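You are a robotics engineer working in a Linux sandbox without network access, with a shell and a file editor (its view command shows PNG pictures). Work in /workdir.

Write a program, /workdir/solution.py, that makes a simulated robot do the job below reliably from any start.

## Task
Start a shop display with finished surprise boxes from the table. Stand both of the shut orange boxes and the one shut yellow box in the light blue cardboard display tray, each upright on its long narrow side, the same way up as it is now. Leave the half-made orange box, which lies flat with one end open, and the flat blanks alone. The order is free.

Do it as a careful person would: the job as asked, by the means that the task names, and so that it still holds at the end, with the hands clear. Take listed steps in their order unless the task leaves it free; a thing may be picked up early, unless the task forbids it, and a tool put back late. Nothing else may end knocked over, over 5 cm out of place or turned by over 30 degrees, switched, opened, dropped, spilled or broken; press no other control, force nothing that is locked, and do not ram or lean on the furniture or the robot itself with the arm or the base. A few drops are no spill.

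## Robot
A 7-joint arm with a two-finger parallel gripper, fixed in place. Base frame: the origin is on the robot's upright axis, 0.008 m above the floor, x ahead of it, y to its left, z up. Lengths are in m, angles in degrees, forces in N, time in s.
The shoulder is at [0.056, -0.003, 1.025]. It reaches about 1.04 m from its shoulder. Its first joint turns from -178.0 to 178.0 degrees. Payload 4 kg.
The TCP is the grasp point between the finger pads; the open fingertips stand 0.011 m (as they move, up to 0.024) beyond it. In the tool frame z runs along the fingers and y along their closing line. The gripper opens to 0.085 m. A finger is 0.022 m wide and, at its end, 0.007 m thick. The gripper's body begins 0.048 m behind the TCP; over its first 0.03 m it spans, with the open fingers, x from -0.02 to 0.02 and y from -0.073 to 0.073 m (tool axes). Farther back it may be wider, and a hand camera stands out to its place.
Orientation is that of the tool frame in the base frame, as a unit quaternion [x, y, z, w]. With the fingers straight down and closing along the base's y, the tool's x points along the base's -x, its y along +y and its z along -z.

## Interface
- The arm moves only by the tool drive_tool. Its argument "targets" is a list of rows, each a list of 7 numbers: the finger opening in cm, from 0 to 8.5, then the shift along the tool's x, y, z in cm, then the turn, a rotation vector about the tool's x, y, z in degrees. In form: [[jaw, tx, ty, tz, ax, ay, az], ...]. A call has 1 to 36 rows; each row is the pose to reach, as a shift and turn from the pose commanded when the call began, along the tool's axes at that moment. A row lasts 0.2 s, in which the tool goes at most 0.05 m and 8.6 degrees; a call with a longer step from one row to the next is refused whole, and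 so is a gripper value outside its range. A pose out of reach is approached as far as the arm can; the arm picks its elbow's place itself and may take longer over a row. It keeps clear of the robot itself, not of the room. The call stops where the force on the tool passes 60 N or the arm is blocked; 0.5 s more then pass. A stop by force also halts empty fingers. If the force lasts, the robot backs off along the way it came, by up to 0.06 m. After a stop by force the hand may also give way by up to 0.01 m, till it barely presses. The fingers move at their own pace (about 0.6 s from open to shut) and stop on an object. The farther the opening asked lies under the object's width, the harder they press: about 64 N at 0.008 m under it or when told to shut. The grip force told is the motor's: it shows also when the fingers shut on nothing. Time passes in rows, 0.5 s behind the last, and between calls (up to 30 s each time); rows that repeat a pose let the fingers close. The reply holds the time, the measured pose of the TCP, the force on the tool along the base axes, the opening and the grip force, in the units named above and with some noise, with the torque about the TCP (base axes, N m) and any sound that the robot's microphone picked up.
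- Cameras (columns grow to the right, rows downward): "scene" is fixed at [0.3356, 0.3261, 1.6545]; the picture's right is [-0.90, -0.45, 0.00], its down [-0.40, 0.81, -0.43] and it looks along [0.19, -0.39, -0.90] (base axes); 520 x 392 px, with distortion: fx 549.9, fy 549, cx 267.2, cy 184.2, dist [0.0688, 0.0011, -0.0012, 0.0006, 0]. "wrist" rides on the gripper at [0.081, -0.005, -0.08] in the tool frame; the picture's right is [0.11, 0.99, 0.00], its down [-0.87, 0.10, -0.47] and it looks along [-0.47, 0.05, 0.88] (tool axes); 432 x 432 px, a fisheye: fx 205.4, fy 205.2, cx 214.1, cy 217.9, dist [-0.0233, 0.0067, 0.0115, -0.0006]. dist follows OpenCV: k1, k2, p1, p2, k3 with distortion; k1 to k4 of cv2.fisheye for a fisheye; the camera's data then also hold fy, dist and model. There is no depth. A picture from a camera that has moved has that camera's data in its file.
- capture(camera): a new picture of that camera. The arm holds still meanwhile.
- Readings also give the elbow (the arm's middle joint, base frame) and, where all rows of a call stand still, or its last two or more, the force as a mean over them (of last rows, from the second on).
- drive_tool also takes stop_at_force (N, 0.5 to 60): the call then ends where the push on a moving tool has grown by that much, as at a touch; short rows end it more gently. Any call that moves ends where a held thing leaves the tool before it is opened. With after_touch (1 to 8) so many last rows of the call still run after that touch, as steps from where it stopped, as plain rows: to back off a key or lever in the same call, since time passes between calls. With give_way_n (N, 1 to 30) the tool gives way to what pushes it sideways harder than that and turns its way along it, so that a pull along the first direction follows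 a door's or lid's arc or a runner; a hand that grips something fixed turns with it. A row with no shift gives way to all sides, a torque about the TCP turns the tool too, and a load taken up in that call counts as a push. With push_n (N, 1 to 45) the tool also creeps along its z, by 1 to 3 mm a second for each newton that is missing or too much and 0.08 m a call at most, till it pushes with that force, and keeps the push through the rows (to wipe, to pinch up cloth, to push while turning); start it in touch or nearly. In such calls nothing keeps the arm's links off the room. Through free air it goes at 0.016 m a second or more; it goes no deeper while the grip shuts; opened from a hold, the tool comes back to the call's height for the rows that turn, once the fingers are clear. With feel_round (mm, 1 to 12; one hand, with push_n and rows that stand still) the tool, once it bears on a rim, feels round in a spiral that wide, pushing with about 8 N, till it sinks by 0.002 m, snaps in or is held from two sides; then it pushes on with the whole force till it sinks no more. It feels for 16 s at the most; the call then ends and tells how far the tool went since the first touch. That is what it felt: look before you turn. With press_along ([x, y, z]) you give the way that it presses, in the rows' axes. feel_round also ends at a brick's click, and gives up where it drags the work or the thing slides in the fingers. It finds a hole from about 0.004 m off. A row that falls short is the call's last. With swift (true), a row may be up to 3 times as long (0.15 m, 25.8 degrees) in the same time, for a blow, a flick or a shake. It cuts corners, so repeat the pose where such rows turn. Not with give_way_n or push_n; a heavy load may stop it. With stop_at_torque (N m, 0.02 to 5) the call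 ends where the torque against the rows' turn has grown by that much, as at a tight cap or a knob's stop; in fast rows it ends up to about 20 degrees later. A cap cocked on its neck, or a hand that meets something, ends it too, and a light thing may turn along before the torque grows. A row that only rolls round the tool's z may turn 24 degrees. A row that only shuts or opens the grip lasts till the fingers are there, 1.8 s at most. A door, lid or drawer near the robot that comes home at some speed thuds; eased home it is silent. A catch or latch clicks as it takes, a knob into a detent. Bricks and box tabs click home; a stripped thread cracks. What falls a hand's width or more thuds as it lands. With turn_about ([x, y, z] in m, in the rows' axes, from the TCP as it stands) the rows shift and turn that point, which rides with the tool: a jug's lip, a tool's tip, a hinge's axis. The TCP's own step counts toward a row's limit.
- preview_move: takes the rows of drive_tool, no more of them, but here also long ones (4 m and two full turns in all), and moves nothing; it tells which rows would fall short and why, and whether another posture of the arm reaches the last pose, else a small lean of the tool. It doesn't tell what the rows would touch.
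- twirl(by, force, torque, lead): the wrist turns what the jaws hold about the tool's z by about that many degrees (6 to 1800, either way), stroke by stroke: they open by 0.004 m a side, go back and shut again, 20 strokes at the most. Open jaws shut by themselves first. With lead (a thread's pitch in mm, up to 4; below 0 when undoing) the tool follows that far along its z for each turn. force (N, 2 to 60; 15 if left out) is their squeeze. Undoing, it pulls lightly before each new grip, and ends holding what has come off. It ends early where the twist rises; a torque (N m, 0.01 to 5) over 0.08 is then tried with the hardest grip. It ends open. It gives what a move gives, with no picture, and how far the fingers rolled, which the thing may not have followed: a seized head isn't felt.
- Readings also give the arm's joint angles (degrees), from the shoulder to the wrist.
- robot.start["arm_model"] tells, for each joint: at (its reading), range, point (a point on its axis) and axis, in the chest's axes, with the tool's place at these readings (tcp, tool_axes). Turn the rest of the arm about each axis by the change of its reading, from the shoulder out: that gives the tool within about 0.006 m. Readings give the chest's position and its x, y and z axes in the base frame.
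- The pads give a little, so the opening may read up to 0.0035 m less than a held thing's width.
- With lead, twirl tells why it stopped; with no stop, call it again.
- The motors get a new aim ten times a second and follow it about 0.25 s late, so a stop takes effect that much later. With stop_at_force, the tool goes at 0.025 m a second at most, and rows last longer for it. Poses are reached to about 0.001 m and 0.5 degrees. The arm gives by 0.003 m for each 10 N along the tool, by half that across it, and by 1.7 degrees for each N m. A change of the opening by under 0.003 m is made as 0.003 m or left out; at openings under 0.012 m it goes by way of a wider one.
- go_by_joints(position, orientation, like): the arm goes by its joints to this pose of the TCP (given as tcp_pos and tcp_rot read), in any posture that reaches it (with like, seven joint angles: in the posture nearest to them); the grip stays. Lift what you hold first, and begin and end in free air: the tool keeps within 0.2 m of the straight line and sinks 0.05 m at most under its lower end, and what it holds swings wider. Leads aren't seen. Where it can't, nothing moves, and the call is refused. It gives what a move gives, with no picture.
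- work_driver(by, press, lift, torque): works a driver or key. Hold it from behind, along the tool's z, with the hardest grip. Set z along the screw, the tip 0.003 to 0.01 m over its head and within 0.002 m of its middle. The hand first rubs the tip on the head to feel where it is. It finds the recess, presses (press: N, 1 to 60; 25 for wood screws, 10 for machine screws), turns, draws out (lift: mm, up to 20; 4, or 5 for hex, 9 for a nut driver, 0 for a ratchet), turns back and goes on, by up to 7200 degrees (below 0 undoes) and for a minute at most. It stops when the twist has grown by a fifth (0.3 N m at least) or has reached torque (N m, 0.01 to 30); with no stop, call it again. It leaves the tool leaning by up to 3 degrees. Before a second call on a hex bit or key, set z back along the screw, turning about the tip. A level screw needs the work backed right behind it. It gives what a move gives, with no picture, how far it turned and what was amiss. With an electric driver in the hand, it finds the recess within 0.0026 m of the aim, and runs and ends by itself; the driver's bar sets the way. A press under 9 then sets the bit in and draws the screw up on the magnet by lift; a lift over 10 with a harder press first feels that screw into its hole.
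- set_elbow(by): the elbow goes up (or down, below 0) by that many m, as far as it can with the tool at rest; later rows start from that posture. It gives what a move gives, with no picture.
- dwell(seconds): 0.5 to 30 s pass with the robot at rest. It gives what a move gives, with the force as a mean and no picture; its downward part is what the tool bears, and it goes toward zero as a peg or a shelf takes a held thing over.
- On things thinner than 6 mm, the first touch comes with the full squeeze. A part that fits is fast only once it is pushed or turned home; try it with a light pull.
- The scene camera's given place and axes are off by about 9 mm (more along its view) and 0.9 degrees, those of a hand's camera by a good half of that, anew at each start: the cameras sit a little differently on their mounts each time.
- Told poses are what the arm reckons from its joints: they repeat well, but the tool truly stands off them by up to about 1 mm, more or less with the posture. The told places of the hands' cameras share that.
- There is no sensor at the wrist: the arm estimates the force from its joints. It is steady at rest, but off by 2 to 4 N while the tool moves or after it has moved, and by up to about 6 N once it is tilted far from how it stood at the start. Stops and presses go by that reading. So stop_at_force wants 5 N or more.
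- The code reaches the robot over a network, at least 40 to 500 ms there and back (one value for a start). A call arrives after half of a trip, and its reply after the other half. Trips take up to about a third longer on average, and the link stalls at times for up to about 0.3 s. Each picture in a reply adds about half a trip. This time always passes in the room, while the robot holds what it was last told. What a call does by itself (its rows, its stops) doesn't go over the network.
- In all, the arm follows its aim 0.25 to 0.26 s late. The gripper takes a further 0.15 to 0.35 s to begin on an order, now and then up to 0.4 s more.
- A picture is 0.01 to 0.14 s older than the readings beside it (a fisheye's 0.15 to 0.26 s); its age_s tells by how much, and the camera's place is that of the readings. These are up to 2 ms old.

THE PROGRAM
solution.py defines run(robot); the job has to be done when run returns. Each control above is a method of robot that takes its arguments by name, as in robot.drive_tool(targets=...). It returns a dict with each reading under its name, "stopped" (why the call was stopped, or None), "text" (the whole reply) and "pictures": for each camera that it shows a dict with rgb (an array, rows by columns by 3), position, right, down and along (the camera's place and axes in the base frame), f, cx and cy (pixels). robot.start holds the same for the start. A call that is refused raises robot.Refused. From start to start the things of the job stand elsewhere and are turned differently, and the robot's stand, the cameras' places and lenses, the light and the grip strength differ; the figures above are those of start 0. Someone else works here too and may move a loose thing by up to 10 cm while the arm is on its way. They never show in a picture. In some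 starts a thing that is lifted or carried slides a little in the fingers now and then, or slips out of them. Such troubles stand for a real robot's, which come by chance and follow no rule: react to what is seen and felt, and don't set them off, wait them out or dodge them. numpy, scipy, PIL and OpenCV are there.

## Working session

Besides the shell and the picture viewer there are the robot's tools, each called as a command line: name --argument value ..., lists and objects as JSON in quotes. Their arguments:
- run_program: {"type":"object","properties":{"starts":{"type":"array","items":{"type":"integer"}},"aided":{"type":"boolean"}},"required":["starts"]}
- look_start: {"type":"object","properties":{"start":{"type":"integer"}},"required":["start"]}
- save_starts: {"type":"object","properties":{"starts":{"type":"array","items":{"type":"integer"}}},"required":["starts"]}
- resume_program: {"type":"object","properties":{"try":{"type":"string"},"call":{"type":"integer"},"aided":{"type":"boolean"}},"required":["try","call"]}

Start 0 reads:
time_s: 0.0
tcp_pos: [0.3692, 0.0719, 1.1331]
tcp_rot: [-0.001, 1.0, 0.0, 0.0]
ft_force: [0.0, 0.0, 0.0]
ft_torque: [0.0, 0.0, 0.0]
opening: 0.0851
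gripper_force: 0.1
joint angles: [-56.4, 22.9, -98.5, 88.6, 22.7, 94.6, 139.1]
elbow: [0.137, -0.1381, 1.4151]
chest position: [-0.0, -0.0001, 1.0248]
chest axes: [[1.0, 0.0004, 0.0], [-0.0004, 1.0, 0.0], [0.0, 0.0, 1.0]]
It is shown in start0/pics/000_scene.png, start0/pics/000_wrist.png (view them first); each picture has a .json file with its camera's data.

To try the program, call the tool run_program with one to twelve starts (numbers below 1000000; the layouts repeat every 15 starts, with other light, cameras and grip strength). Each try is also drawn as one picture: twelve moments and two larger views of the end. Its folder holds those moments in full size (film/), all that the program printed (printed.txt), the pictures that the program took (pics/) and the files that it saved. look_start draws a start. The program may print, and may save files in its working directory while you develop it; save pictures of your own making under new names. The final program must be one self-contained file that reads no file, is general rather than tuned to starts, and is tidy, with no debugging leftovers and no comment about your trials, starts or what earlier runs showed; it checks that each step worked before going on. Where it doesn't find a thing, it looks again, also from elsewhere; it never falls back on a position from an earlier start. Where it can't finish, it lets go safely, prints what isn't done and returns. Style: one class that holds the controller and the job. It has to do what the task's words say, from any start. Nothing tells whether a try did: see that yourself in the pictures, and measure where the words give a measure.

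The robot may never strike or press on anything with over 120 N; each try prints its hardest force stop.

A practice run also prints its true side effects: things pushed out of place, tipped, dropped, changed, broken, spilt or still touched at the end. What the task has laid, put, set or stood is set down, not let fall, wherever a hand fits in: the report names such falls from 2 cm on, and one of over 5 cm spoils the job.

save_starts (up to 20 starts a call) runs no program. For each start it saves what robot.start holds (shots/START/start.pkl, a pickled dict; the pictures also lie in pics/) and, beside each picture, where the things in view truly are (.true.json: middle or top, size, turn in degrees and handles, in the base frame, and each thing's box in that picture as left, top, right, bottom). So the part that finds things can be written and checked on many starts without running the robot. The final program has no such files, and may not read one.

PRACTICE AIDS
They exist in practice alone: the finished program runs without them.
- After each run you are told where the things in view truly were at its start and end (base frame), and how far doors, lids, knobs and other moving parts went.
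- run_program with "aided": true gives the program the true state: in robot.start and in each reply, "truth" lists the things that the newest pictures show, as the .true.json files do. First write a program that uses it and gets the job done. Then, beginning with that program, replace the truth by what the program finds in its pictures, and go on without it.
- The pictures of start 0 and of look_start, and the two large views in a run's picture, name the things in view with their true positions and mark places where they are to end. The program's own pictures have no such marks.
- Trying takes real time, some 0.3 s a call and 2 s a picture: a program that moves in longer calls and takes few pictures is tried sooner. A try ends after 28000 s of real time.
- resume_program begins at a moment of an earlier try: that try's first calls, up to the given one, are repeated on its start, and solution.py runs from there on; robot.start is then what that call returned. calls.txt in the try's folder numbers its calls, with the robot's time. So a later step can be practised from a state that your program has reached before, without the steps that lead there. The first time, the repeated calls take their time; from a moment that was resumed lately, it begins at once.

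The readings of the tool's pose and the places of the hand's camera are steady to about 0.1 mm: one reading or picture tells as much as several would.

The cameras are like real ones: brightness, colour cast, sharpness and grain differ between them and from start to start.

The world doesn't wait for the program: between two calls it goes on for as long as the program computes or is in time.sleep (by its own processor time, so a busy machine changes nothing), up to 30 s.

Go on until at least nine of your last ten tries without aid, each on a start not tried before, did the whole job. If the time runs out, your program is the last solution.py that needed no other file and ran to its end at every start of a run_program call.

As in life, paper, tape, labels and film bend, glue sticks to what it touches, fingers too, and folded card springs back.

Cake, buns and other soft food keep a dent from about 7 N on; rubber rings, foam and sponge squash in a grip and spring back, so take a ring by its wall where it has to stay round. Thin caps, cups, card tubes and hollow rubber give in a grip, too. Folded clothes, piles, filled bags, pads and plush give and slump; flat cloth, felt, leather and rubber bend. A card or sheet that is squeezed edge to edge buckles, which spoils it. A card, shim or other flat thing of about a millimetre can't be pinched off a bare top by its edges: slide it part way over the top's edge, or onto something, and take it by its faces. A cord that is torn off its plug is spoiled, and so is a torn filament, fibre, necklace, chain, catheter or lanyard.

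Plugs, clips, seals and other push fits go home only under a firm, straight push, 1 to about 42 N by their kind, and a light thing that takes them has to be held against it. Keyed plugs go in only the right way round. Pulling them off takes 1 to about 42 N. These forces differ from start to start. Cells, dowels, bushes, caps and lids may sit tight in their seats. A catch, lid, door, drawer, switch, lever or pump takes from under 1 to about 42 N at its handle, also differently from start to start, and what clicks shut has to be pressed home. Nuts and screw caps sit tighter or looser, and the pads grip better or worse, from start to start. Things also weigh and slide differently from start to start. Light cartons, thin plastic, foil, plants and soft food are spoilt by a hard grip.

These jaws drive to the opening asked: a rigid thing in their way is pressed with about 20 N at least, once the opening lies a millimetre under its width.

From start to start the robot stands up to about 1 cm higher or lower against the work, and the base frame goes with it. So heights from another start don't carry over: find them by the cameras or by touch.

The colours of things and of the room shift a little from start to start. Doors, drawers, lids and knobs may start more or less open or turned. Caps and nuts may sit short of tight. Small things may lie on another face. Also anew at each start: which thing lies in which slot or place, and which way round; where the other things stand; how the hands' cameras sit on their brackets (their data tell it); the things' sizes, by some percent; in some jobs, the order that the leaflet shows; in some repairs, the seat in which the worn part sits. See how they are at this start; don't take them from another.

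```bash
cd /workdir; ls -laR . | head -50; cat start0/pics/*.json; nproc; python3 -c "import cv2, scipy, numpy; print(cv2.__version__, scipy.__version__, numpy.__version__)"
```

```text
.:
total 16
drwxr-xr-x  4 agent agent 4096 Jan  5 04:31 .
drwxr-xr-x 22 root  root  4096 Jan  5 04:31 ..
drwxr-xr-x  2 agent agent 4096 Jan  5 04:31 pics
drwxr-xr-x  3 agent agent 4096 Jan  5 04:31 start0

./pics:
total 8
drwxr-xr-x 2 agent agent 4096 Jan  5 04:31 .
drwxr-xr-x 4 agent agent 4096 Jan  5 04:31 ..

./start0:
total 12
drwxr-xr-x 3 agent agent 4096 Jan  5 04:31 .
drwxr-xr-x 4 agent agent 4096 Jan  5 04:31 ..
drwxr-xr-x 2 agent agent 4096 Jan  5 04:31 pics

./start0/pics:
total 676
drwxr-xr-x 2 agent agent   4096 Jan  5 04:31 .
drwxr-xr-x 3 agent agent   4096 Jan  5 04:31 ..
-rw-r--r-- 1 agent agent    276 Jan  1  1970 000_scene.json
-rw-r--r-- 1 agent agent 386473 Jan  1  1970 000_scene.png
-rw-r--r-- 1 agent agent    275 Jan  1  1970 000_wrist.json
-rw-r--r-- 1 agent agent 282907 Jan  1  1970 000_wrist.png
{"position": [0.3356, 0.3261, 1.6545], "right": [-0.8953, -0.4454, 0.0], "down": [-0.4017, 0.8075, -0.4319], "along": [0.1924, -0.3867, -0.9019], "f": 549.9, "cx": 267.2, "cy": 184.2, "fy": 549.0, "dist": [0.0688, 0.0011, -0.0012, 0.0006, 0], "model": "radial", "age_s": 0.09}{"position": [0.2869, 0.0656, 1.2121], "right": [-0.1134, 0.9935, 0.0035], "down": [0.8749, 0.0981, 0.4742], "along": [0.4708, 0.0568, -0.8804], "f": 205.4, "cx": 214.1, "cy": 217.9, "fy": 205.2, "dist": [-0.0233, 0.0067, 0.0115, -0.0006], "model": "fisheye", "age_s": 0.171}2
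4.12.0 1.16.1 2.3.5
```

View /workdir/start0/pics/000_scene.png

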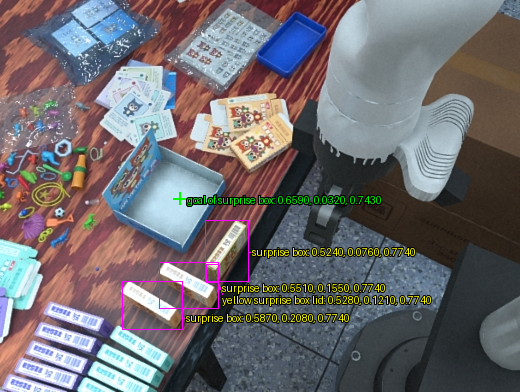

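View /workdir/start0/pics/000_wrist.png

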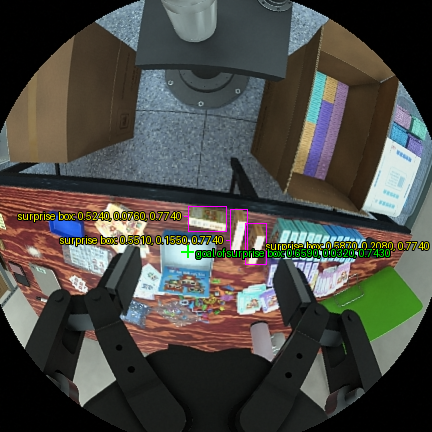

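save_starts --starts '[0,1,2,3,4,5,6,7,8,9,10,11,12,13,14,15,16,17,18,19]'

```text
shots/0: start.pkl, pics/000_scene.true.json, pics/000_wrist.true.json
shots/1: start.pkl, pics/000_scene.true.json, pics/000_wrist.true.json
shots/2: start.pkl, pics/000_scene.true.json, pics/000_wrist.true.json
shots/3: start.pkl, pics/000_scene.true.json, pics/000_wrist.true.json
shots/4: start.pkl, pics/000_scene.true.json, pics/000_wrist.true.json
shots/5: start.pkl, pics/000_scene.true.json, pics/000_wrist.true.json
shots/6: start.pkl, pics/000_scene.true.json, pics/000_wrist.true.json
shots/7: start.pkl, pics/000_scene.true.json, pics/000_wrist.true.json
shots/8: start.pkl, pics/000_scene.true.json, pics/000_wrist.true.json
shots/9: start.pkl, pics/000_scene.true.json, pics/000_wrist.true.json
shots/10: start.pkl, pics/000_scene.true.json, pics/000_wrist.true.json
shots/11: start.pkl, pics/000_scene.true.json, pics/000_wrist.true.json
shots/12: start.pkl, pics/000_scene.true.json, pics/000_wrist.true.json
shots/13: start.pkl, pics/000_scene.true.json, pics/000_wrist.true.json
shots/14: start.pkl, pics/000_scene.true.json, pics/000_wrist.true.json
shots/15: start.pkl, pics/000_scene.true.json, pics/000_wrist.true.json
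shots/16: start.pkl, pics/000_scene.true.json, pics/000_wrist.true.json
shots/17: start.pkl, pics/000_scene.true.json, pics/000_wrist.true.json
shots/18: start.pkl, pics/000_scene.true.json, pics/000_wrist.true.json
shots/19: start.pkl, pics/000_scene.true.json, pics/000_wrist.true.json
```

```bash
cd /workdir; ls -R shots | head -30; cat shots/0/pics/*.true.json
```

```text
shots:
0
1
10
11
12
13
14
15
16
17
18
19
2
3
4
5
6
7
8
9

shots/0:
pics
start.pkl

shots/0/pics:
000_scene.json
000_scene.png
000_scene.true.json
{"time_s": 0.0, "things": [{"name": "surprise box", "centre": [0.551, 0.155, 0.774], "size": [0.02, 0.088, 0.064], "yaw": -92.0, "tilt": 0, "foot_top_z": [0.742, 0.806], "box": [159, 262, 218, 308]}, {"name": "display tray", "top": [0.659, 0.032, 0.743], "size": [0.136, 0.13], "yaw": -92.0}, {"name": "surprise box", "centre": [0.587, 0.208, 0.774], "size": [0.02, 0.088, 0.064], "yaw": -94.0, "tilt": 0, "foot_top_z": [0.742, 0.806], "box": [122, 281, 182, 329]}, {"name": "surprise box", "centre": [0.524, 0.076, 0.774], "size": [0.02, 0.088, 0.064], "yaw": -6.0, "tilt": 0, "foot_top_z": [0.742, 0.806], "box": [205, 220, 248, 281]}, {"name": "yellow surprise box lid", "centre": [0.528, 0.121, 0.774], "handles": [[0.537, 0.121, 0.774]], "moves": "turns", "axis": [0.0, 0.0, 1.0], "pivot": [0.52, 0.122, 0.774], "now": 0.0, "shut_open": [0.0, 100.0], "box": [206, 264, 218, 282]}]}{"time_s": 0.0, "things": [{"name": "surprise box", "centre": [0.551, 0.155, 0.774], "size": [0.02, 0.088, 0.064], "yaw": -92.0, "tilt": 0, "foot_top_z": [0.742, 0.806], "box": [230, 209, 247, 252]}, {"name": "display tray", "top": [0.659, 0.032, 0.743], "size": [0.136, 0.13], "yaw": -92.0}, {"name": "surprise box", "centre": [0.587, 0.208, 0.774], "size": [0.02, 0.088, 0.064], "yaw": -94.0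, "tilt": 0, "foot_top_z": [0.742, 0.806], "box": [245, 223, 266, 264]}, {"name": "surprise box", "centre": [0.524, 0.076, 0.774], "size": [0.02, 0.088, 0.064], "yaw": -6.0, "tilt": 0, "foot_top_z": [0.742, 0.806], "box": [188, 206, 226, 231]}, {"name": "yellow surprise box lid", "centre": [0.528, 0.121, 0.774], "handles": [[0.537, 0.121, 0.774]], "moves": "turns", "axis": [0.0, 0.0, 1.0], "pivot": [0.52, 0.122, 0.774], "now": 0.0, "shut_open": [0.0, 100.0]}]}
```

```bash
cd /workdir; cat > show.py <<'E'
import pickle, json, numpy as np, cv2
for s in range(20):
    d=pickle.load(open(f'shots/{s}/start.pkl','rb'))
    if s==0:
        for k,v in d.items():
            if k!='pictures': print(k,v)
        print({k:v for k,v in d['pictures']['scene'].items() if k!='rgb'})
    print(s,d['tcp_pos'],d['tcp_rot'], d['pictures']['scene']['position'],d['pictures']['scene']['along'],d['pictures']['scene']['f'],d['pictures']['scene']['rgb'].shape,d['pictures']['wrist']['position'],d['pictures']['wrist']['f'])
    t=json.load(open(f'shots/{s}/pics/000_wrist.true.json'))
    for x in t['things']:
        print('   ',x['name'],x.get('centre',x.get('top')),x.get('size'),x.get('yaw'),x.get('now'))
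for k in range(4):
    ims=[pickle.load(open(f'shots/{s}/start.pkl','rb'))['pictures']['scene']['rgb'] for s in range(k*4,k*4+4)]
    im=np.vstack([np.hstack(ims[:2]),np.hstack(ims[2:])])
    cv2.imwrite(f'pics/m{k}.png',cv2.resize(im[...,::-1],None,fx=1.6,fy=1.6,interpolation=cv2.INTER_CUBIC))
E
python3 show.py
```

```text
stopped None
text time_s: 0.0
tcp_pos: [0.3692, 0.0719, 1.1331]
tcp_rot: [-0.001, 1.0, 0.0, 0.0]
ft_force: [0.0, 0.0, 0.0]
ft_torque: [0.0, 0.0, 0.0]
opening: 0.0851
gripper_force: 0.1
joint angles: [-56.4, 22.9, -98.5, 88.6, 22.7, 94.6, 139.1]
elbow: [0.137, -0.1381, 1.4151]
chest position: [-0.0, -0.0001, 1.0248]
chest axes: [[1.0, 0.0004, 0.0], [-0.0004, 1.0, 0.0], [0.0, 0.0, 1.0]]
time_s 0.0
tcp_pos [0.3692, 0.0719, 1.1331]
tcp_rot [-0.001, 1.0, 0.0, 0.0]
ft_force [0.0, 0.0, 0.0]
ft_torque [0.0, 0.0, 0.0]
opening 0.0851
gripper_force 0.1
joint angles [-56.4, 22.9, -98.5, 88.6, 22.7, 94.6, 139.1]
elbow [0.137, -0.1381, 1.4151]
chest position [-0.0, -0.0001, 1.0248]
chest axes [[1.0, 0.0004, 0.0], [-0.0004, 1.0, 0.0], [0.0, 0.0, 1.0]]
arm_model {'at': [-56.38, 22.86, -98.5, 88.6, 22.67, 94.56, 139.11], 'range': [[-175.0, 175.0], [-126.0, 126.0], [-175.0, 175.0], [2.0, 145.0], [-175.0, 175.0], [-117.0, 117.0], [-175.0, 175.0]], 'point': [[0.06, 0.0, -0.1284], [0.0555, -0.003, 0.0], [0.0955, -0.0746, 0.1939], [0.1367, -0.1383, 0.3902], [0.2897, 0.0021, 0.4093], [0.3694, 0.0714, 0.4177], [0.3693, 0.0716, 0.2503]], 'axis': [[0.0, 0.0, 1.0], [0.8327, 0.5538, 0.0], [-0.2151, 0.3235, -0.9215], [-0.6277, 0.6771, 0.3842], [-0.7532, -0.6529, -0.0799], [-0.655, 0.7556, 0.0], [-0.0003, -0.0003, 1.0]], 'slides': [False, False, False, False, False, False, False], 'tcp': [0.3694, 0.0716, 0.1082], 'tool_axes': [[-1.0, -0.0006, -0.0003], [-0.0006, 1.0, 0.0003], [0.0003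, 0.0003, -1.0]]}
{'position': array([0.3356, 0.3261, 1.6545]), 'right': array([-0.8953, -0.4454,  0.    ]), 'down': array([-0.4017,  0.8075, -0.4319]), 'along': array([ 0.1924, -0.3867, -0.9019]), 'f': 549.9, 'cx': 267.2, 'cy': 184.2, 'fy': 549.0, 'dist': array([ 0.0688,  0.0011, -0.0012,  0.0006,  0.    ]), 'model': 'radial', 'age_s': 0.09}
0 [0.3692, 0.0719, 1.1331] [-0.001, 1.0, 0.0, 0.0] [0.3356 0.3261 1.6545] [ 0.1924 -0.3867 -0.9019] 549.9 (392, 520, 3) [0.2869 0.0656 1.2121] 205.4
    surprise box [0.551, 0.155, 0.774] [0.02, 0.088, 0.064] -92.0 None
    display tray [0.659, 0.032, 0.743] [0.136, 0.13] -92.0 None
    surprise box [0.587, 0.208, 0.774] [0.02, 0.088, 0.064] -94.0 None
    surprise box [0.524, 0.076, 0.774] [0.02, 0.088, 0.064] -6.0 None
    yellow surprise box lid [0.528, 0.121, 0.774] None None 0.0
1 [0.5209, 0.1549, 1.0922] [0.0, 1.0, 0.0, 0.0] [7.1600e-01 1.0000e-03 1.6912e+00] [-0.2158  0.0557 -0.9748] 492.6 (392, 520, 3) [0.4439 0.1588 1.1659] 193.6
    surprise box [0.605, 0.117, 0.773] [0.02, 0.088, 0.064] -93.0 None
    display tray [0.71, -0.008, 0.742] [0.135, 0.129] -93.0 None
    surprise box [0.693, 0.146, 0.773] [0.02, 0.088, 0.064] -17.0 None
    surprise box [0.568, -0.032, 0.773] [0.02, 0.088, 0.064] -3.0 None
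    surprise box [0.621, 0.233, 0.773] [0.02, 0.088, 0.064] -94.0 None
    leftmost orange surprise box lid [0.651, 0.115, 0.773] None None -0.0
    surprise box [0.625, 0.261, 0.773] [0.02, 0.088, 0.064] -90.0 None
    yellow surprise box lid [0.57, 0.014, 0.773] None None 0.0
    toy car [0.595, 0.205, 0.746] [0.025, 0.012, 0.009] -5.0 None
    rightmost green surprise box lid [0.667, 0.231, 0.773] None None 0.0
    surprise box [0.623, 0.286, 0.773] [0.02, 0.088, 0.064] -89.0 None
    surprise box [0.624, 0.311, 0.773] [0.02, 0.088, 0.064] -90.0 None
    surprise box [0.627, 0.335, 0.773] [0.02, 0.088, 0.064] -90.0 None
    third-from-left green surprise box lid [0.67, 0.312, 0.773] None None 0.0
    surprise box [0.732, 0.236, 0.773] [0.02, 0.088, 0.064] -83.0 None
    surprise box [0.726, 0.266, 0.773] [0.02, 0.088, 0.064] -82.0 None
2 [0.3766, -0.0026, 1.1331] [-0.001, 1.0, 0.0, 0.001] [ 0.679 -0.195  1.656] [-0.203   0.2762 -0.9394] 484.8 (392, 520, 3) [ 0.2935 -0.0021  1.2108] 202.9
    surprise box [0.673, 0.119, 0.78] [0.02, 0.088, 0.064] -61.0 None
    display tray [0.722, -0.003, 0.749] [0.13, 0.124] -94.0 None
    surprise box [0.644, 0.184, 0.78] [0.02, 0.088, 0.064] -97.0 None
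    surprise box [0.58, -0.024, 0.78] [0.02, 0.088, 0.064] -4.0 None
3 [0.5099, -0.187, 1.0448] [0.0, 1.0, 0.0, -0.001] [ 0.4966 -0.0082  1.6863] [ 0.0619  0.0781 -0.995 ] 434.1 (392, 520, 3) [ 0.4273 -0.1837  1.1191] 209.7
    surprise box [0.661, 0.139, 0.777] [0.02, 0.088, 0.064] 81.0 None
    display tray [0.715, 0.012, 0.746] [0.127, 0.121] -90.0 None
    surprise box [0.68, 0.202, 0.777] [0.02, 0.088, 0.064] -95.0 None
    surprise box [0.575, -0.018, 0.777] [0.02, 0.088, 0.064] 0.0 None
    half-made box bottom flap tab [0.601, -0.219, 0.77] None None 0.0
    half-made box bottom flap [0.607, -0.206, 0.77] None None 90.0
    half-made box front panel [0.63, -0.158, 0.768] None None 90.0
    half-made box barcode panel [0.602, -0.145, 0.758] None None 90.0
    half-made box top lid tab [0.648, -0.123, 0.766] None None 90.0
    rightmost orange flat box blank bottom flap tab [0.625, -0.254, 0.749] None None 0.0
    rightmost orange flat box blank bottom flap [0.636, -0.245, 0.749] None None 90.0
    rightmost orange flat box blank front panel [0.679, -0.214, 0.75] None None 8.0
    rightmost orange flat box blank bottom right dust  [0.662, -0.276, 0.748] None None 0.0
    leftmost orange flat box blank front panel [0.691, -0.147, 0.747] None None 3.0
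    rightmost orange flat box blank top left dust flap [0.706, -0.166, 0.749] None None -0.0
    rightmost orange flat box blank side panel [0.703, -0.246, 0.749] None None 8.0
4 [0.352, 0.2674, 1.0871] [0.0, 1.0, 0.0, 0.0] [ 0.7565 -0.0796  1.6581] [-0.2895  0.2481 -0.9245] 412.9 (392, 520, 3) [0.266  0.2644 1.1639] 198.8
    surprise box [0.65, 0.196, 0.776] [0.02, 0.088, 0.064] 121.0 None
    display tray [0.746, 0.081, 0.745] [0.128, 0.123] -85.0 None
    surprise box [0.641, 0.254, 0.776] [0.02, 0.088, 0.064] -88.0 None
    surprise box [0.605, 0.064, 0.776] [0.02, 0.088, 0.064] -178.0 None
    surprise box [0.626, 0.309, 0.776] [0.02, 0.088, 0.064] -86.0 None
    leftmost orange surprise box lid [0.611, 0.173, 0.776] None None -0.0
    surprise box [0.625, 0.337, 0.776] [0.02, 0.088, 0.064] -82.0 None
    surprise box [0.62, 0.361, 0.776] [0.02, 0.088, 0.064] -81.0 None
    surprise box [0.618, 0.386, 0.776] [0.02, 0.088, 0.064] -82.0 None
    surprise box [0.618, 0.41, 0.776] [0.02, 0.088, 0.064] -82.0 None
    surprise box [0.618, 0.437, 0.776] [0.02, 0.088, 0.064] -82.0 None
5 [0.3196, 0.2765, 1.132] [0.0, 1.0, 0.0, 0.0] [0.5536 0.4342 1.659 ] [-0.1024 -0.4324 -0.8959] 533.8 (392, 520, 3) [0.2397 0.2717 1.2097] 207.4
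    surprise box [0.597, 0.176, 0.778] [0.02, 0.088, 0.064] -85.0 None
    display tray [0.674, 0.044, 0.747] [0.135, 0.129] -88.0 None
    surprise box [0.577, 0.221, 0.778] [0.02, 0.088, 0.064] -91.0 None
    surprise box [0.547, 0.056, 0.778] [0.02, 0.088, 0.064] -18.0 None
    surprise box [0.564, 0.276, 0.778] [0.02, 0.088, 0.064] -89.0 None
    surprise box [0.565, 0.304, 0.778] [0.02, 0.088, 0.064] -85.0 None
    surprise box [0.56, 0.329, 0.778] [0.02, 0.088, 0.064] -84.0 None
    surprise box [0.559, 0.354, 0.778] [0.02, 0.088, 0.064] -85.0 None
    surprise box [0.56, 0.378, 0.778] [0.02, 0.088, 0.064] -85.0 None
    surprise box [0.561, 0.405, 0.778] [0.02, 0.088, 0.064] -85.0 None
6 [0.4243, -0.1773, 1.128] [0.0, 1.0, 0.0, 0.001] [0.2813 0.2334 1.626 ] [ 0.2858 -0.2845 -0.9151] 523.2 (392, 520, 3) [ 0.3378 -0.1775  1.2064] 200.4
    surprise box [0.534, 0.167, 0.779] [0.02, 0.088, 0.064] -84.0 None
    display tray [0.656, 0.058, 0.748] [0.129, 0.124] -84.0 None
    surprise box [0.575, 0.208, 0.779] [0.02, 0.088, 0.064] -78.0 None
    surprise box [0.52, 0.014, 0.779] [0.02, 0.088, 0.064] 6.0 None
    half-made box bottom flap tab [0.566, -0.183, 0.772] None None 0.0
    half-made box bottom flap [0.571, -0.169, 0.772] None None 90.0
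    half-made box bottom left dust flap [0.542, -0.156, 0.761] None None -0.0
    half-made box front panel [0.589, -0.12, 0.771] None None 90.0
    half-made box barcode panel [0.56, -0.109, 0.76] None None 90.0
    half-made box top lid tab [0.603, -0.083, 0.768] None None 90.0
    rightmost orange flat box blank bottom flap tab [0.593, -0.215, 0.751] None None 0.0
    rightmost orange flat box blank bottom flap [0.604, -0.206, 0.751] None None 90.0
    half-made box top lid [0.605, -0.078, 0.759] None None -0.0
    yellow surprise box lid [0.515, 0.059, 0.779] None None 0.0
    rightmost orange flat box blank front panel [0.643, -0.17, 0.752] None None 8.0
    rightmost orange flat box blank bottom right dust  [0.633, -0.234, 0.75] None None 0.0
7 [0.4624, -0.0516, 1.0411] [0.001, 1.0, 0.002, 0.001] [0.3776 0.3562 1.65  ] [ 0.1123 -0.4179 -0.9015] 528.5 (392, 520, 3) [ 0.3822 -0.0468  1.1159] 198.3
    surprise box [0.574, 0.143, 0.784] [0.02, 0.088, 0.064] 70.0 None
    display tray [0.664, 0.022, 0.753] [0.128, 0.123] -88.0 None
    surprise box [0.567, 0.199, 0.784] [0.02, 0.088, 0.064] -91.0 None
    surprise box [0.525, -0.014, 0.784] [0.02, 0.088, 0.064] 2.0 None
    yellow surprise box lid [0.523, 0.031, 0.784] None None 0.0
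    half-made box barcode panel [0.558, -0.139, 0.764] None None 90.0
    half-made box top lid tab [0.602, -0.116, 0.773] None None 90.0
    half-made box front panel [0.587, -0.152, 0.775] None None 90.0
    half-made box top lid [0.605, -0.111, 0.764] None None -0.0
    half-made box bottom flap [0.565, -0.2, 0.776] None None 90.0
    half-made box bottom flap tab [0.559, -0.213, 0.777] None None 0.0
    leftmost orange surprise box lid [0.532, 0.158, 0.784] None None -0.0
    display tray [0.664, 0.022, 0.804] [0.134, 0.128, 0.104] -88.0 None
    leftmost orange flat box blank front panel [0.646, -0.138, 0.754] None None 3.0
    rightmost orange flat box blank top left dust flap [0.663, -0.156, 0.756] None None -0.0
    rightmost orange flat box blank bottom flap [0.596, -0.238, 0.756] None None 90.0
8 [0.3806, -0.2559, 1.1063] [-0.001, 1.0, 0.0, 0.0] [ 0.6002 -0.0401  1.6927] [-0.1646 -0.0053 -0.9864] 490.3 (392, 520, 3) [ 0.3017 -0.2535  1.1813] 192.1
    surprise box [0.548, 0.111, 0.786] [0.02, 0.088, 0.064] -89.0 None
    display tray [0.661, -0.007, 0.755] [0.138, 0.132] -89.0 None
    surprise box [0.544, 0.157, 0.786] [0.02, 0.088, 0.064] 79.0 None
    surprise box [0.53, 0.003, 0.786] [0.02, 0.088, 0.064] 17.0 None
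    half-made box bottom flap tab [0.551, -0.24, 0.779] None None 0.0
    half-made box bottom flap [0.557, -0.227, 0.779] None None 90.0
    half-made box barcode panel [0.551, -0.166, 0.766] None None 90.0
    half-made box front panel [0.58, -0.179, 0.777] None None 90.0
    rightmost orange flat box blank bottom flap tab [0.576, -0.274, 0.758] None None 0.0
    rightmost orange flat box blank bottom flap [0.587, -0.266, 0.758] None None 90.0
    half-made box top lid tab [0.596, -0.143, 0.775] None None 90.0
    half-made box side panel [0.608, -0.192, 0.769] None None 90.0
    half-made box top lid [0.599, -0.138, 0.766] None None -0.0
    rightmost orange flat box blank bottom right dust  [0.614, -0.296, 0.756] None None 0.0
    rightmost orange flat box blank front panel [0.629, -0.233, 0.759] None None 8.0
    rightmost orange flat box blank side panel [0.654, -0.265, 0.757] None None 8.0
9 [0.3776, 0.2045, 1.1443] [0.001, 1.0, 0.0, 0.0] [0.6237 0.315  1.6847] [-0.1289 -0.3634 -0.9227] 544.5 (392, 520, 3) [0.2908 0.2095 1.2248] 206.1
    surprise box [0.648, 0.109, 0.792] [0.02, 0.088, 0.064] 105.0 None
    display tray [0.72, -0.015, 0.761] [0.134, 0.128] -92.0 None
    surprise box [0.636, 0.168, 0.792] [0.02, 0.088, 0.064] -95.0 None
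    surprise box [0.58, -0.042, 0.792] [0.02, 0.088, 0.064] -2.0 None
    surprise box [0.626, 0.224, 0.792] [0.02, 0.088, 0.064] -93.0 None
    leftmost orange surprise box lid [0.604, 0.097, 0.792] None None -0.0
    surprise box [0.629, 0.252, 0.792] [0.02, 0.088, 0.064] -89.0 None
    surprise box [0.627, 0.277, 0.792] [0.02, 0.088, 0.064] -88.0 None
    surprise box [0.627, 0.302, 0.792] [0.02, 0.088, 0.064] -89.0 None
    surprise box [0.63, 0.326, 0.792] [0.02, 0.088, 0.064] -89.0 None
10 [0.4043, -0.2192, 1.1382] [0.001, 1.0, -0.001, 0.0] [0.7031 0.0056 1.6874] [-0.2438 -0.0172 -0.9697] 483.9 (392, 520, 3) [ 0.3235 -0.2149  1.2141] 191.6
    surprise box [0.613, 0.14, 0.789] [0.02, 0.088, 0.064] 83.0 None
    display tray [0.705, 0.011, 0.758] [0.131, 0.125] -90.0 None
    surprise box [0.614, 0.191, 0.789] [0.02, 0.088, 0.064] -93.0 None
    surprise box [0.565, -0.021, 0.789] [0.02, 0.088, 0.064] 0.0 None
    half-made box bottom flap tab [0.593, -0.221, 0.782] None None 0.0
    half-made box bottom flap [0.599, -0.208, 0.781] None None 90.0
    half-made box barcode panel [0.594, -0.147, 0.769] None None 90.0
    half-made box front panel [0.622, -0.16, 0.78] None None 90.0
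    rightmost orange flat box blank bottom flap tab [0.617, -0.256, 0.761] None None 0.0
    rightmost orange flat box blank bottom flap [0.629, -0.247, 0.761] None None 90.0
    half-made box top lid tab [0.639, -0.125, 0.778] None None 90.0
    half-made box side panel [0.651, -0.174, 0.771] None None 90.0
    half-made box top lid [0.642, -0.12, 0.769] None None -0.0
11 [0.4427, -0.1245, 1.0824] [0.0, 1.0, 0.0, 0.0] [ 0.7217 -0.1313  1.6643] [-0.2322  0.2477 -0.9406] 502.5 (392, 520, 3) [ 0.359  -0.1287  1.1613] 180.9
    surprise box [0.61, 0.165, 0.782] [0.02, 0.088, 0.064] 84.0 None
    display tray [0.709, 0.041, 0.751] [0.142, 0.136] -89.0 None
    surprise box [0.617, 0.221, 0.782] [0.02, 0.088, 0.064] -92.0 None
    surprise box [0.581, 0.076, 0.782] [0.02, 0.088, 0.064] 30.0 None
    half-made box bottom flap tab [0.599, -0.191, 0.775] None None 0.0
    half-made box bottom flap [0.605, -0.178, 0.775] None None 90.0
    half-made box barcode panel [0.599, -0.117, 0.763] None None 90.0
    half-made box front panel [0.628, -0.13, 0.774] None None 90.0
    half-made box top lid tab [0.644, -0.095, 0.771] None None 90.0
    half-made box side panel [0.656, -0.144, 0.765] None None 90.0
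    rightmost orange flat box blank bottom flap tab [0.624, -0.226, 0.754] None None 0.0
    rightmost orange flat box blank bottom flap [0.635, -0.217, 0.754] None None 90.0
    rightmost orange flat box blank front panel [0.677, -0.185, 0.755] None None 8.0
    leftmost orange flat box blank front panel [0.688, -0.118, 0.752] None None 3.0
    rightmost orange flat box blank top left dust flap [0.704, -0.136, 0.755] None None -0.0
    leftmost orange flat box blank side panel [0.699, -0.157, 0.752] None None 3.0
12 [0.3577, -0.2891, 1.1057] [0.001, 1.0, 0.001, 0.0] [ 6.3900e-01 -5.0000e-04  1.7459e+00] [-0.1681 -0.0335 -0.9852] 478.9 (392, 520, 3) [ 0.2747 -0.2858  1.1852] 202.1
    surprise box [0.678, 0.104, 0.773] [0.02, 0.088, 0.064] -75.0 None
    display tray [0.733, -0.023, 0.742] [0.146, 0.14] -90.0 None
    surprise box [0.699, 0.181, 0.773] [0.02, 0.088, 0.064] -91.0 None
    surprise box [0.615, -0.04, 0.773] [0.02, 0.088, 0.064] -32.0 None
    half-made box bottom flap tab [0.619, -0.253, 0.766] None None 0.0
    half-made box bottom flap [0.625, -0.24, 0.765] None None 90.0
13 [0.4164, -0.1946, 1.0807] [-0.001, 1.0, 0.001, 0.0] [0.6791 0.0669 1.6827] [-0.2022 -0.0632 -0.9773] 510.4 (392, 520, 3) [ 0.3318 -0.197   1.1576] 205.5
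    surprise box [0.638, 0.12, 0.774] [0.02, 0.088, 0.064] -91.0 None
    display tray [0.747, -0.002, 0.743] [0.133, 0.127] -91.0 None
    surprise box [0.66, 0.181, 0.774] [0.02, 0.088, 0.064] -94.0 None
    surprise box [0.605, -0.066, 0.774] [0.02, 0.088, 0.064] 177.0 None
    half-made box bottom flap tab [0.629, -0.231, 0.768] None None 0.0
    half-made box bottom flap [0.636, -0.218, 0.767] None None 90.0
    half-made box barcode panel [0.632, -0.157, 0.755] None None 90.0
    half-made box front panel [0.66, -0.171, 0.766] None None 90.0
    half-made box top lid tab [0.678, -0.136, 0.764] None None 90.0
    rightmost orange flat box blank bottom flap tab [0.653, -0.266, 0.746] None None 0.0
    rightmost orange flat box blank bottom flap [0.665, -0.258, 0.747] None None 90.0
    half-made box side panel [0.688, -0.185, 0.757] None None 90.0
    half-made box top lid [0.68, -0.131, 0.754] None None -0.0
    rightmost orange flat box blank bottom right dust  [0.69, -0.289, 0.745] None None 0.0
    rightmost orange flat box blank front panel [0.708, -0.227, 0.748] None None 8.0
14 [0.3737, 0.0441, 1.1327] [0.0, 1.0, 0.0, 0.0] [ 0.6882 -0.1073  1.6883] [-0.201   0.1107 -0.9733] 466.0 (392, 520, 3) [0.2882 0.0462 1.209 ] 200.8
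    surprise box [0.674, 0.068, 0.78] [0.02, 0.088, 0.064] -93.0 None
    display tray [0.719, -0.067, 0.749] [0.127, 0.121] -96.0 None
    surprise box [0.626, 0.113, 0.78] [0.02, 0.088, 0.064] -98.0 None
    surprise box [0.576, -0.082, 0.78] [0.02, 0.088, 0.064] -6.0 None
15 [0.4599, -0.0011, 1.0346] [-0.001, 1.0, 0.0, 0.0] [0.3923 0.2556 1.6844] [ 0.104  -0.2791 -0.9546] 544.5 (392, 520, 3) [0.3763 0.     1.1149] 201.5
    surprise box [0.551, 0.155, 0.774] [0.02, 0.088, 0.064] -92.0 None
    display tray [0.659, 0.032, 0.743] [0.136, 0.13] -92.0 None
    surprise box [0.587, 0.208, 0.774] [0.02, 0.088, 0.064] -94.0 None
    surprise box [0.524, 0.076, 0.774] [0.02, 0.088, 0.064] -6.0 None
    yellow surprise box lid [0.528, 0.121, 0.774] None None 0.0
    half-made box barcode panel [0.542, -0.122, 0.755] None None 90.0
    half-made box top lid tab [0.588, -0.101, 0.763] None None 90.0
    half-made box front panel [0.57, -0.136, 0.766] None None 90.0
    half-made box top lid [0.591, -0.097, 0.754] None None -0.0
    half-made box bottom flap [0.545, -0.183, 0.767] None None 90.0
    half-made box bottom flap tab [0.539, -0.196, 0.768] None None 0.0
    display tray [0.659, 0.032, 0.797] [0.142, 0.136, 0.11] -92.0 None
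    leftmost orange flat box blank front panel [0.63, -0.126, 0.745] None None 3.0
    rightmost orange flat box blank top left dust flap [0.646, -0.145, 0.747] None None -0.0
    leftmost orange flat box blank top left dust flap [0.674, -0.093, 0.743] None None -0.0
    rightmost orange flat box blank front panel [0.617, -0.192, 0.748] None None 8.0
16 [0.4396, -0.1359, 1.0455] [0.0, 1.0, 0.0, 0.0] [0.6501 0.0788 1.6915] [-0.1782 -0.0856 -0.9803] 500.4 (392, 520, 3) [ 0.357  -0.1344  1.1224] 194.2
    surprise box [0.605, 0.117, 0.773] [0.02, 0.088, 0.064] -93.0 None
    display tray [0.71, -0.008, 0.742] [0.135, 0.129] -93.0 None
    surprise box [0.693, 0.146, 0.773] [0.02, 0.088, 0.064] -17.0 None
    surprise box [0.568, -0.032, 0.773] [0.02, 0.088, 0.064] -3.0 None
    half-made box barcode panel [0.59, -0.159, 0.754] None None 90.0
    half-made box bottom flap [0.591, -0.221, 0.766] None None 90.0
    half-made box bottom flap tab [0.584, -0.233, 0.766] None None 0.0
    half-made box front panel [0.617, -0.174, 0.764] None None 90.0
    yellow surprise box lid [0.57, 0.014, 0.773] None None 0.0
    half-made box top lid tab [0.636, -0.14, 0.762] None None 90.0
    half-made box top lid [0.639, -0.135, 0.753] None None -0.0
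    rightmost orange flat box blank bottom flap tab [0.607, -0.269, 0.745] None None 0.0
    rightmost orange flat box blank bottom flap [0.619, -0.261, 0.745] None None 90.0
    rightmost orange flat box blank front panel [0.663, -0.232, 0.746] None None 8.0
    leftmost orange flat box blank front panel [0.678, -0.166, 0.743] None None 3.0
    rightmost orange flat box blank top left dust flap [0.692, -0.185, 0.745] None None -0.0
17 [0.4413, -0.1307, 1.1339] [-0.001, 1.0, 0.0, 0.001] [0.6198 0.0489 1.6974] [-0.1469 -0.0221 -0.9889] 490.1 (392, 520, 3) [ 0.3572 -0.132   1.2079] 203.5
    surprise box [0.673, 0.119, 0.78] [0.02, 0.088, 0.064] -61.0 None
    display tray [0.722, -0.003, 0.749] [0.13, 0.124] -94.0 None
    surprise box [0.644, 0.184, 0.78] [0.02, 0.088, 0.064] -97.0 None
    surprise box [0.58, -0.024, 0.78] [0.02, 0.088, 0.064] -4.0 None
    half-made box bottom flap tab [0.593, -0.226, 0.773] None None 0.0
    half-made box bottom flap [0.6, -0.213, 0.773] None None 90.0
    half-made box barcode panel [0.599, -0.152, 0.761] None None 90.0
    half-made box front panel [0.626, -0.167, 0.772] None None 90.0
    half-made box top lid tab [0.646, -0.134, 0.769] None None 90.0
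    half-made box top lid [0.649, -0.129, 0.76] None None -0.0
    rightmost orange flat box blank bottom flap tab [0.615, -0.262, 0.752] None None 0.0
    rightmost orange flat box blank bottom flap [0.626, -0.255, 0.753] None None 90.0
18 [0.4198, -0.1874, 1.1043] [-0.001, 1.0, 0.0, 0.0] [ 0.6838 -0.0751  1.6712] [-0.1867  0.1134 -0.9759] 529.9 (392, 520, 3) [ 0.3402 -0.184   1.1822] 200.1
    surprise box [0.661, 0.139, 0.777] [0.02, 0.088, 0.064] 81.0 None
    display tray [0.715, 0.012, 0.746] [0.127, 0.121] -90.0 None
    surprise box [0.68, 0.202, 0.777] [0.02, 0.088, 0.064] -95.0 None
    surprise box [0.575, -0.018, 0.777] [0.02, 0.088, 0.064] 0.0 None
    half-made box bottom flap tab [0.601, -0.219, 0.77] None None 0.0
    half-made box bottom flap [0.607, -0.206, 0.77] None None 90.0
    half-made box barcode panel [0.602, -0.145, 0.758] None None 90.0
    half-made box front panel [0.63, -0.158, 0.768] None None 90.0
    half-made box top lid tab [0.648, -0.123, 0.766] None None 90.0
    rightmost orange flat box blank bottom flap tab [0.625, -0.254, 0.749] None None 0.0
    half-made box side panel [0.659, -0.173, 0.76] None None 90.0
    rightmost orange flat box blank bottom flap [0.636, -0.245, 0.749] None None 90.0
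    rightmost orange flat box blank front panel [0.679, -0.214, 0.75] None None 8.0
    rightmost orange flat box blank bottom right dust  [0.662, -0.276, 0.748] None None 0.0
19 [0.4467, -0.1091, 1.0976] [0.0, 1.0, 0.0, 0.0] [0.6331 0.1603 1.6864] [-0.1552 -0.1072 -0.9821] 515.4 (392, 520, 3) [ 0.3602 -0.1138  1.1759] 196.4
    surprise box [0.65, 0.196, 0.776] [0.02, 0.088, 0.064] 121.0 None
    display tray [0.746, 0.08, 0.745] [0.128, 0.123] -85.0 None
    surprise box [0.642, 0.253, 0.776] [0.02, 0.088, 0.064] -88.0 None
    surprise box [0.605, 0.064, 0.776] [0.02, 0.088, 0.064] -178.0 None
    yellow surprise box lid [0.607, 0.019, 0.776] None None 0.0
    half-made box bottom flap tab [0.651, -0.159, 0.769] None None 0.0
    half-made box bottom flap [0.656, -0.146, 0.769] None None 90.0
    half-made box barcode panel [0.647, -0.085, 0.757] None None 90.0
    half-made box front panel [0.676, -0.096, 0.767] None None 90.0
    half-made box top lid tab [0.69, -0.06, 0.765] None None 90.0
    half-made box top lid [0.692, -0.055, 0.756] None None -0.0
    rightmost orange flat box blank bottom flap tab [0.678, -0.192, 0.748] None None 0.0
    rightmost orange flat box blank bottom flap [0.689, -0.183, 0.748] None None 90.0
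```

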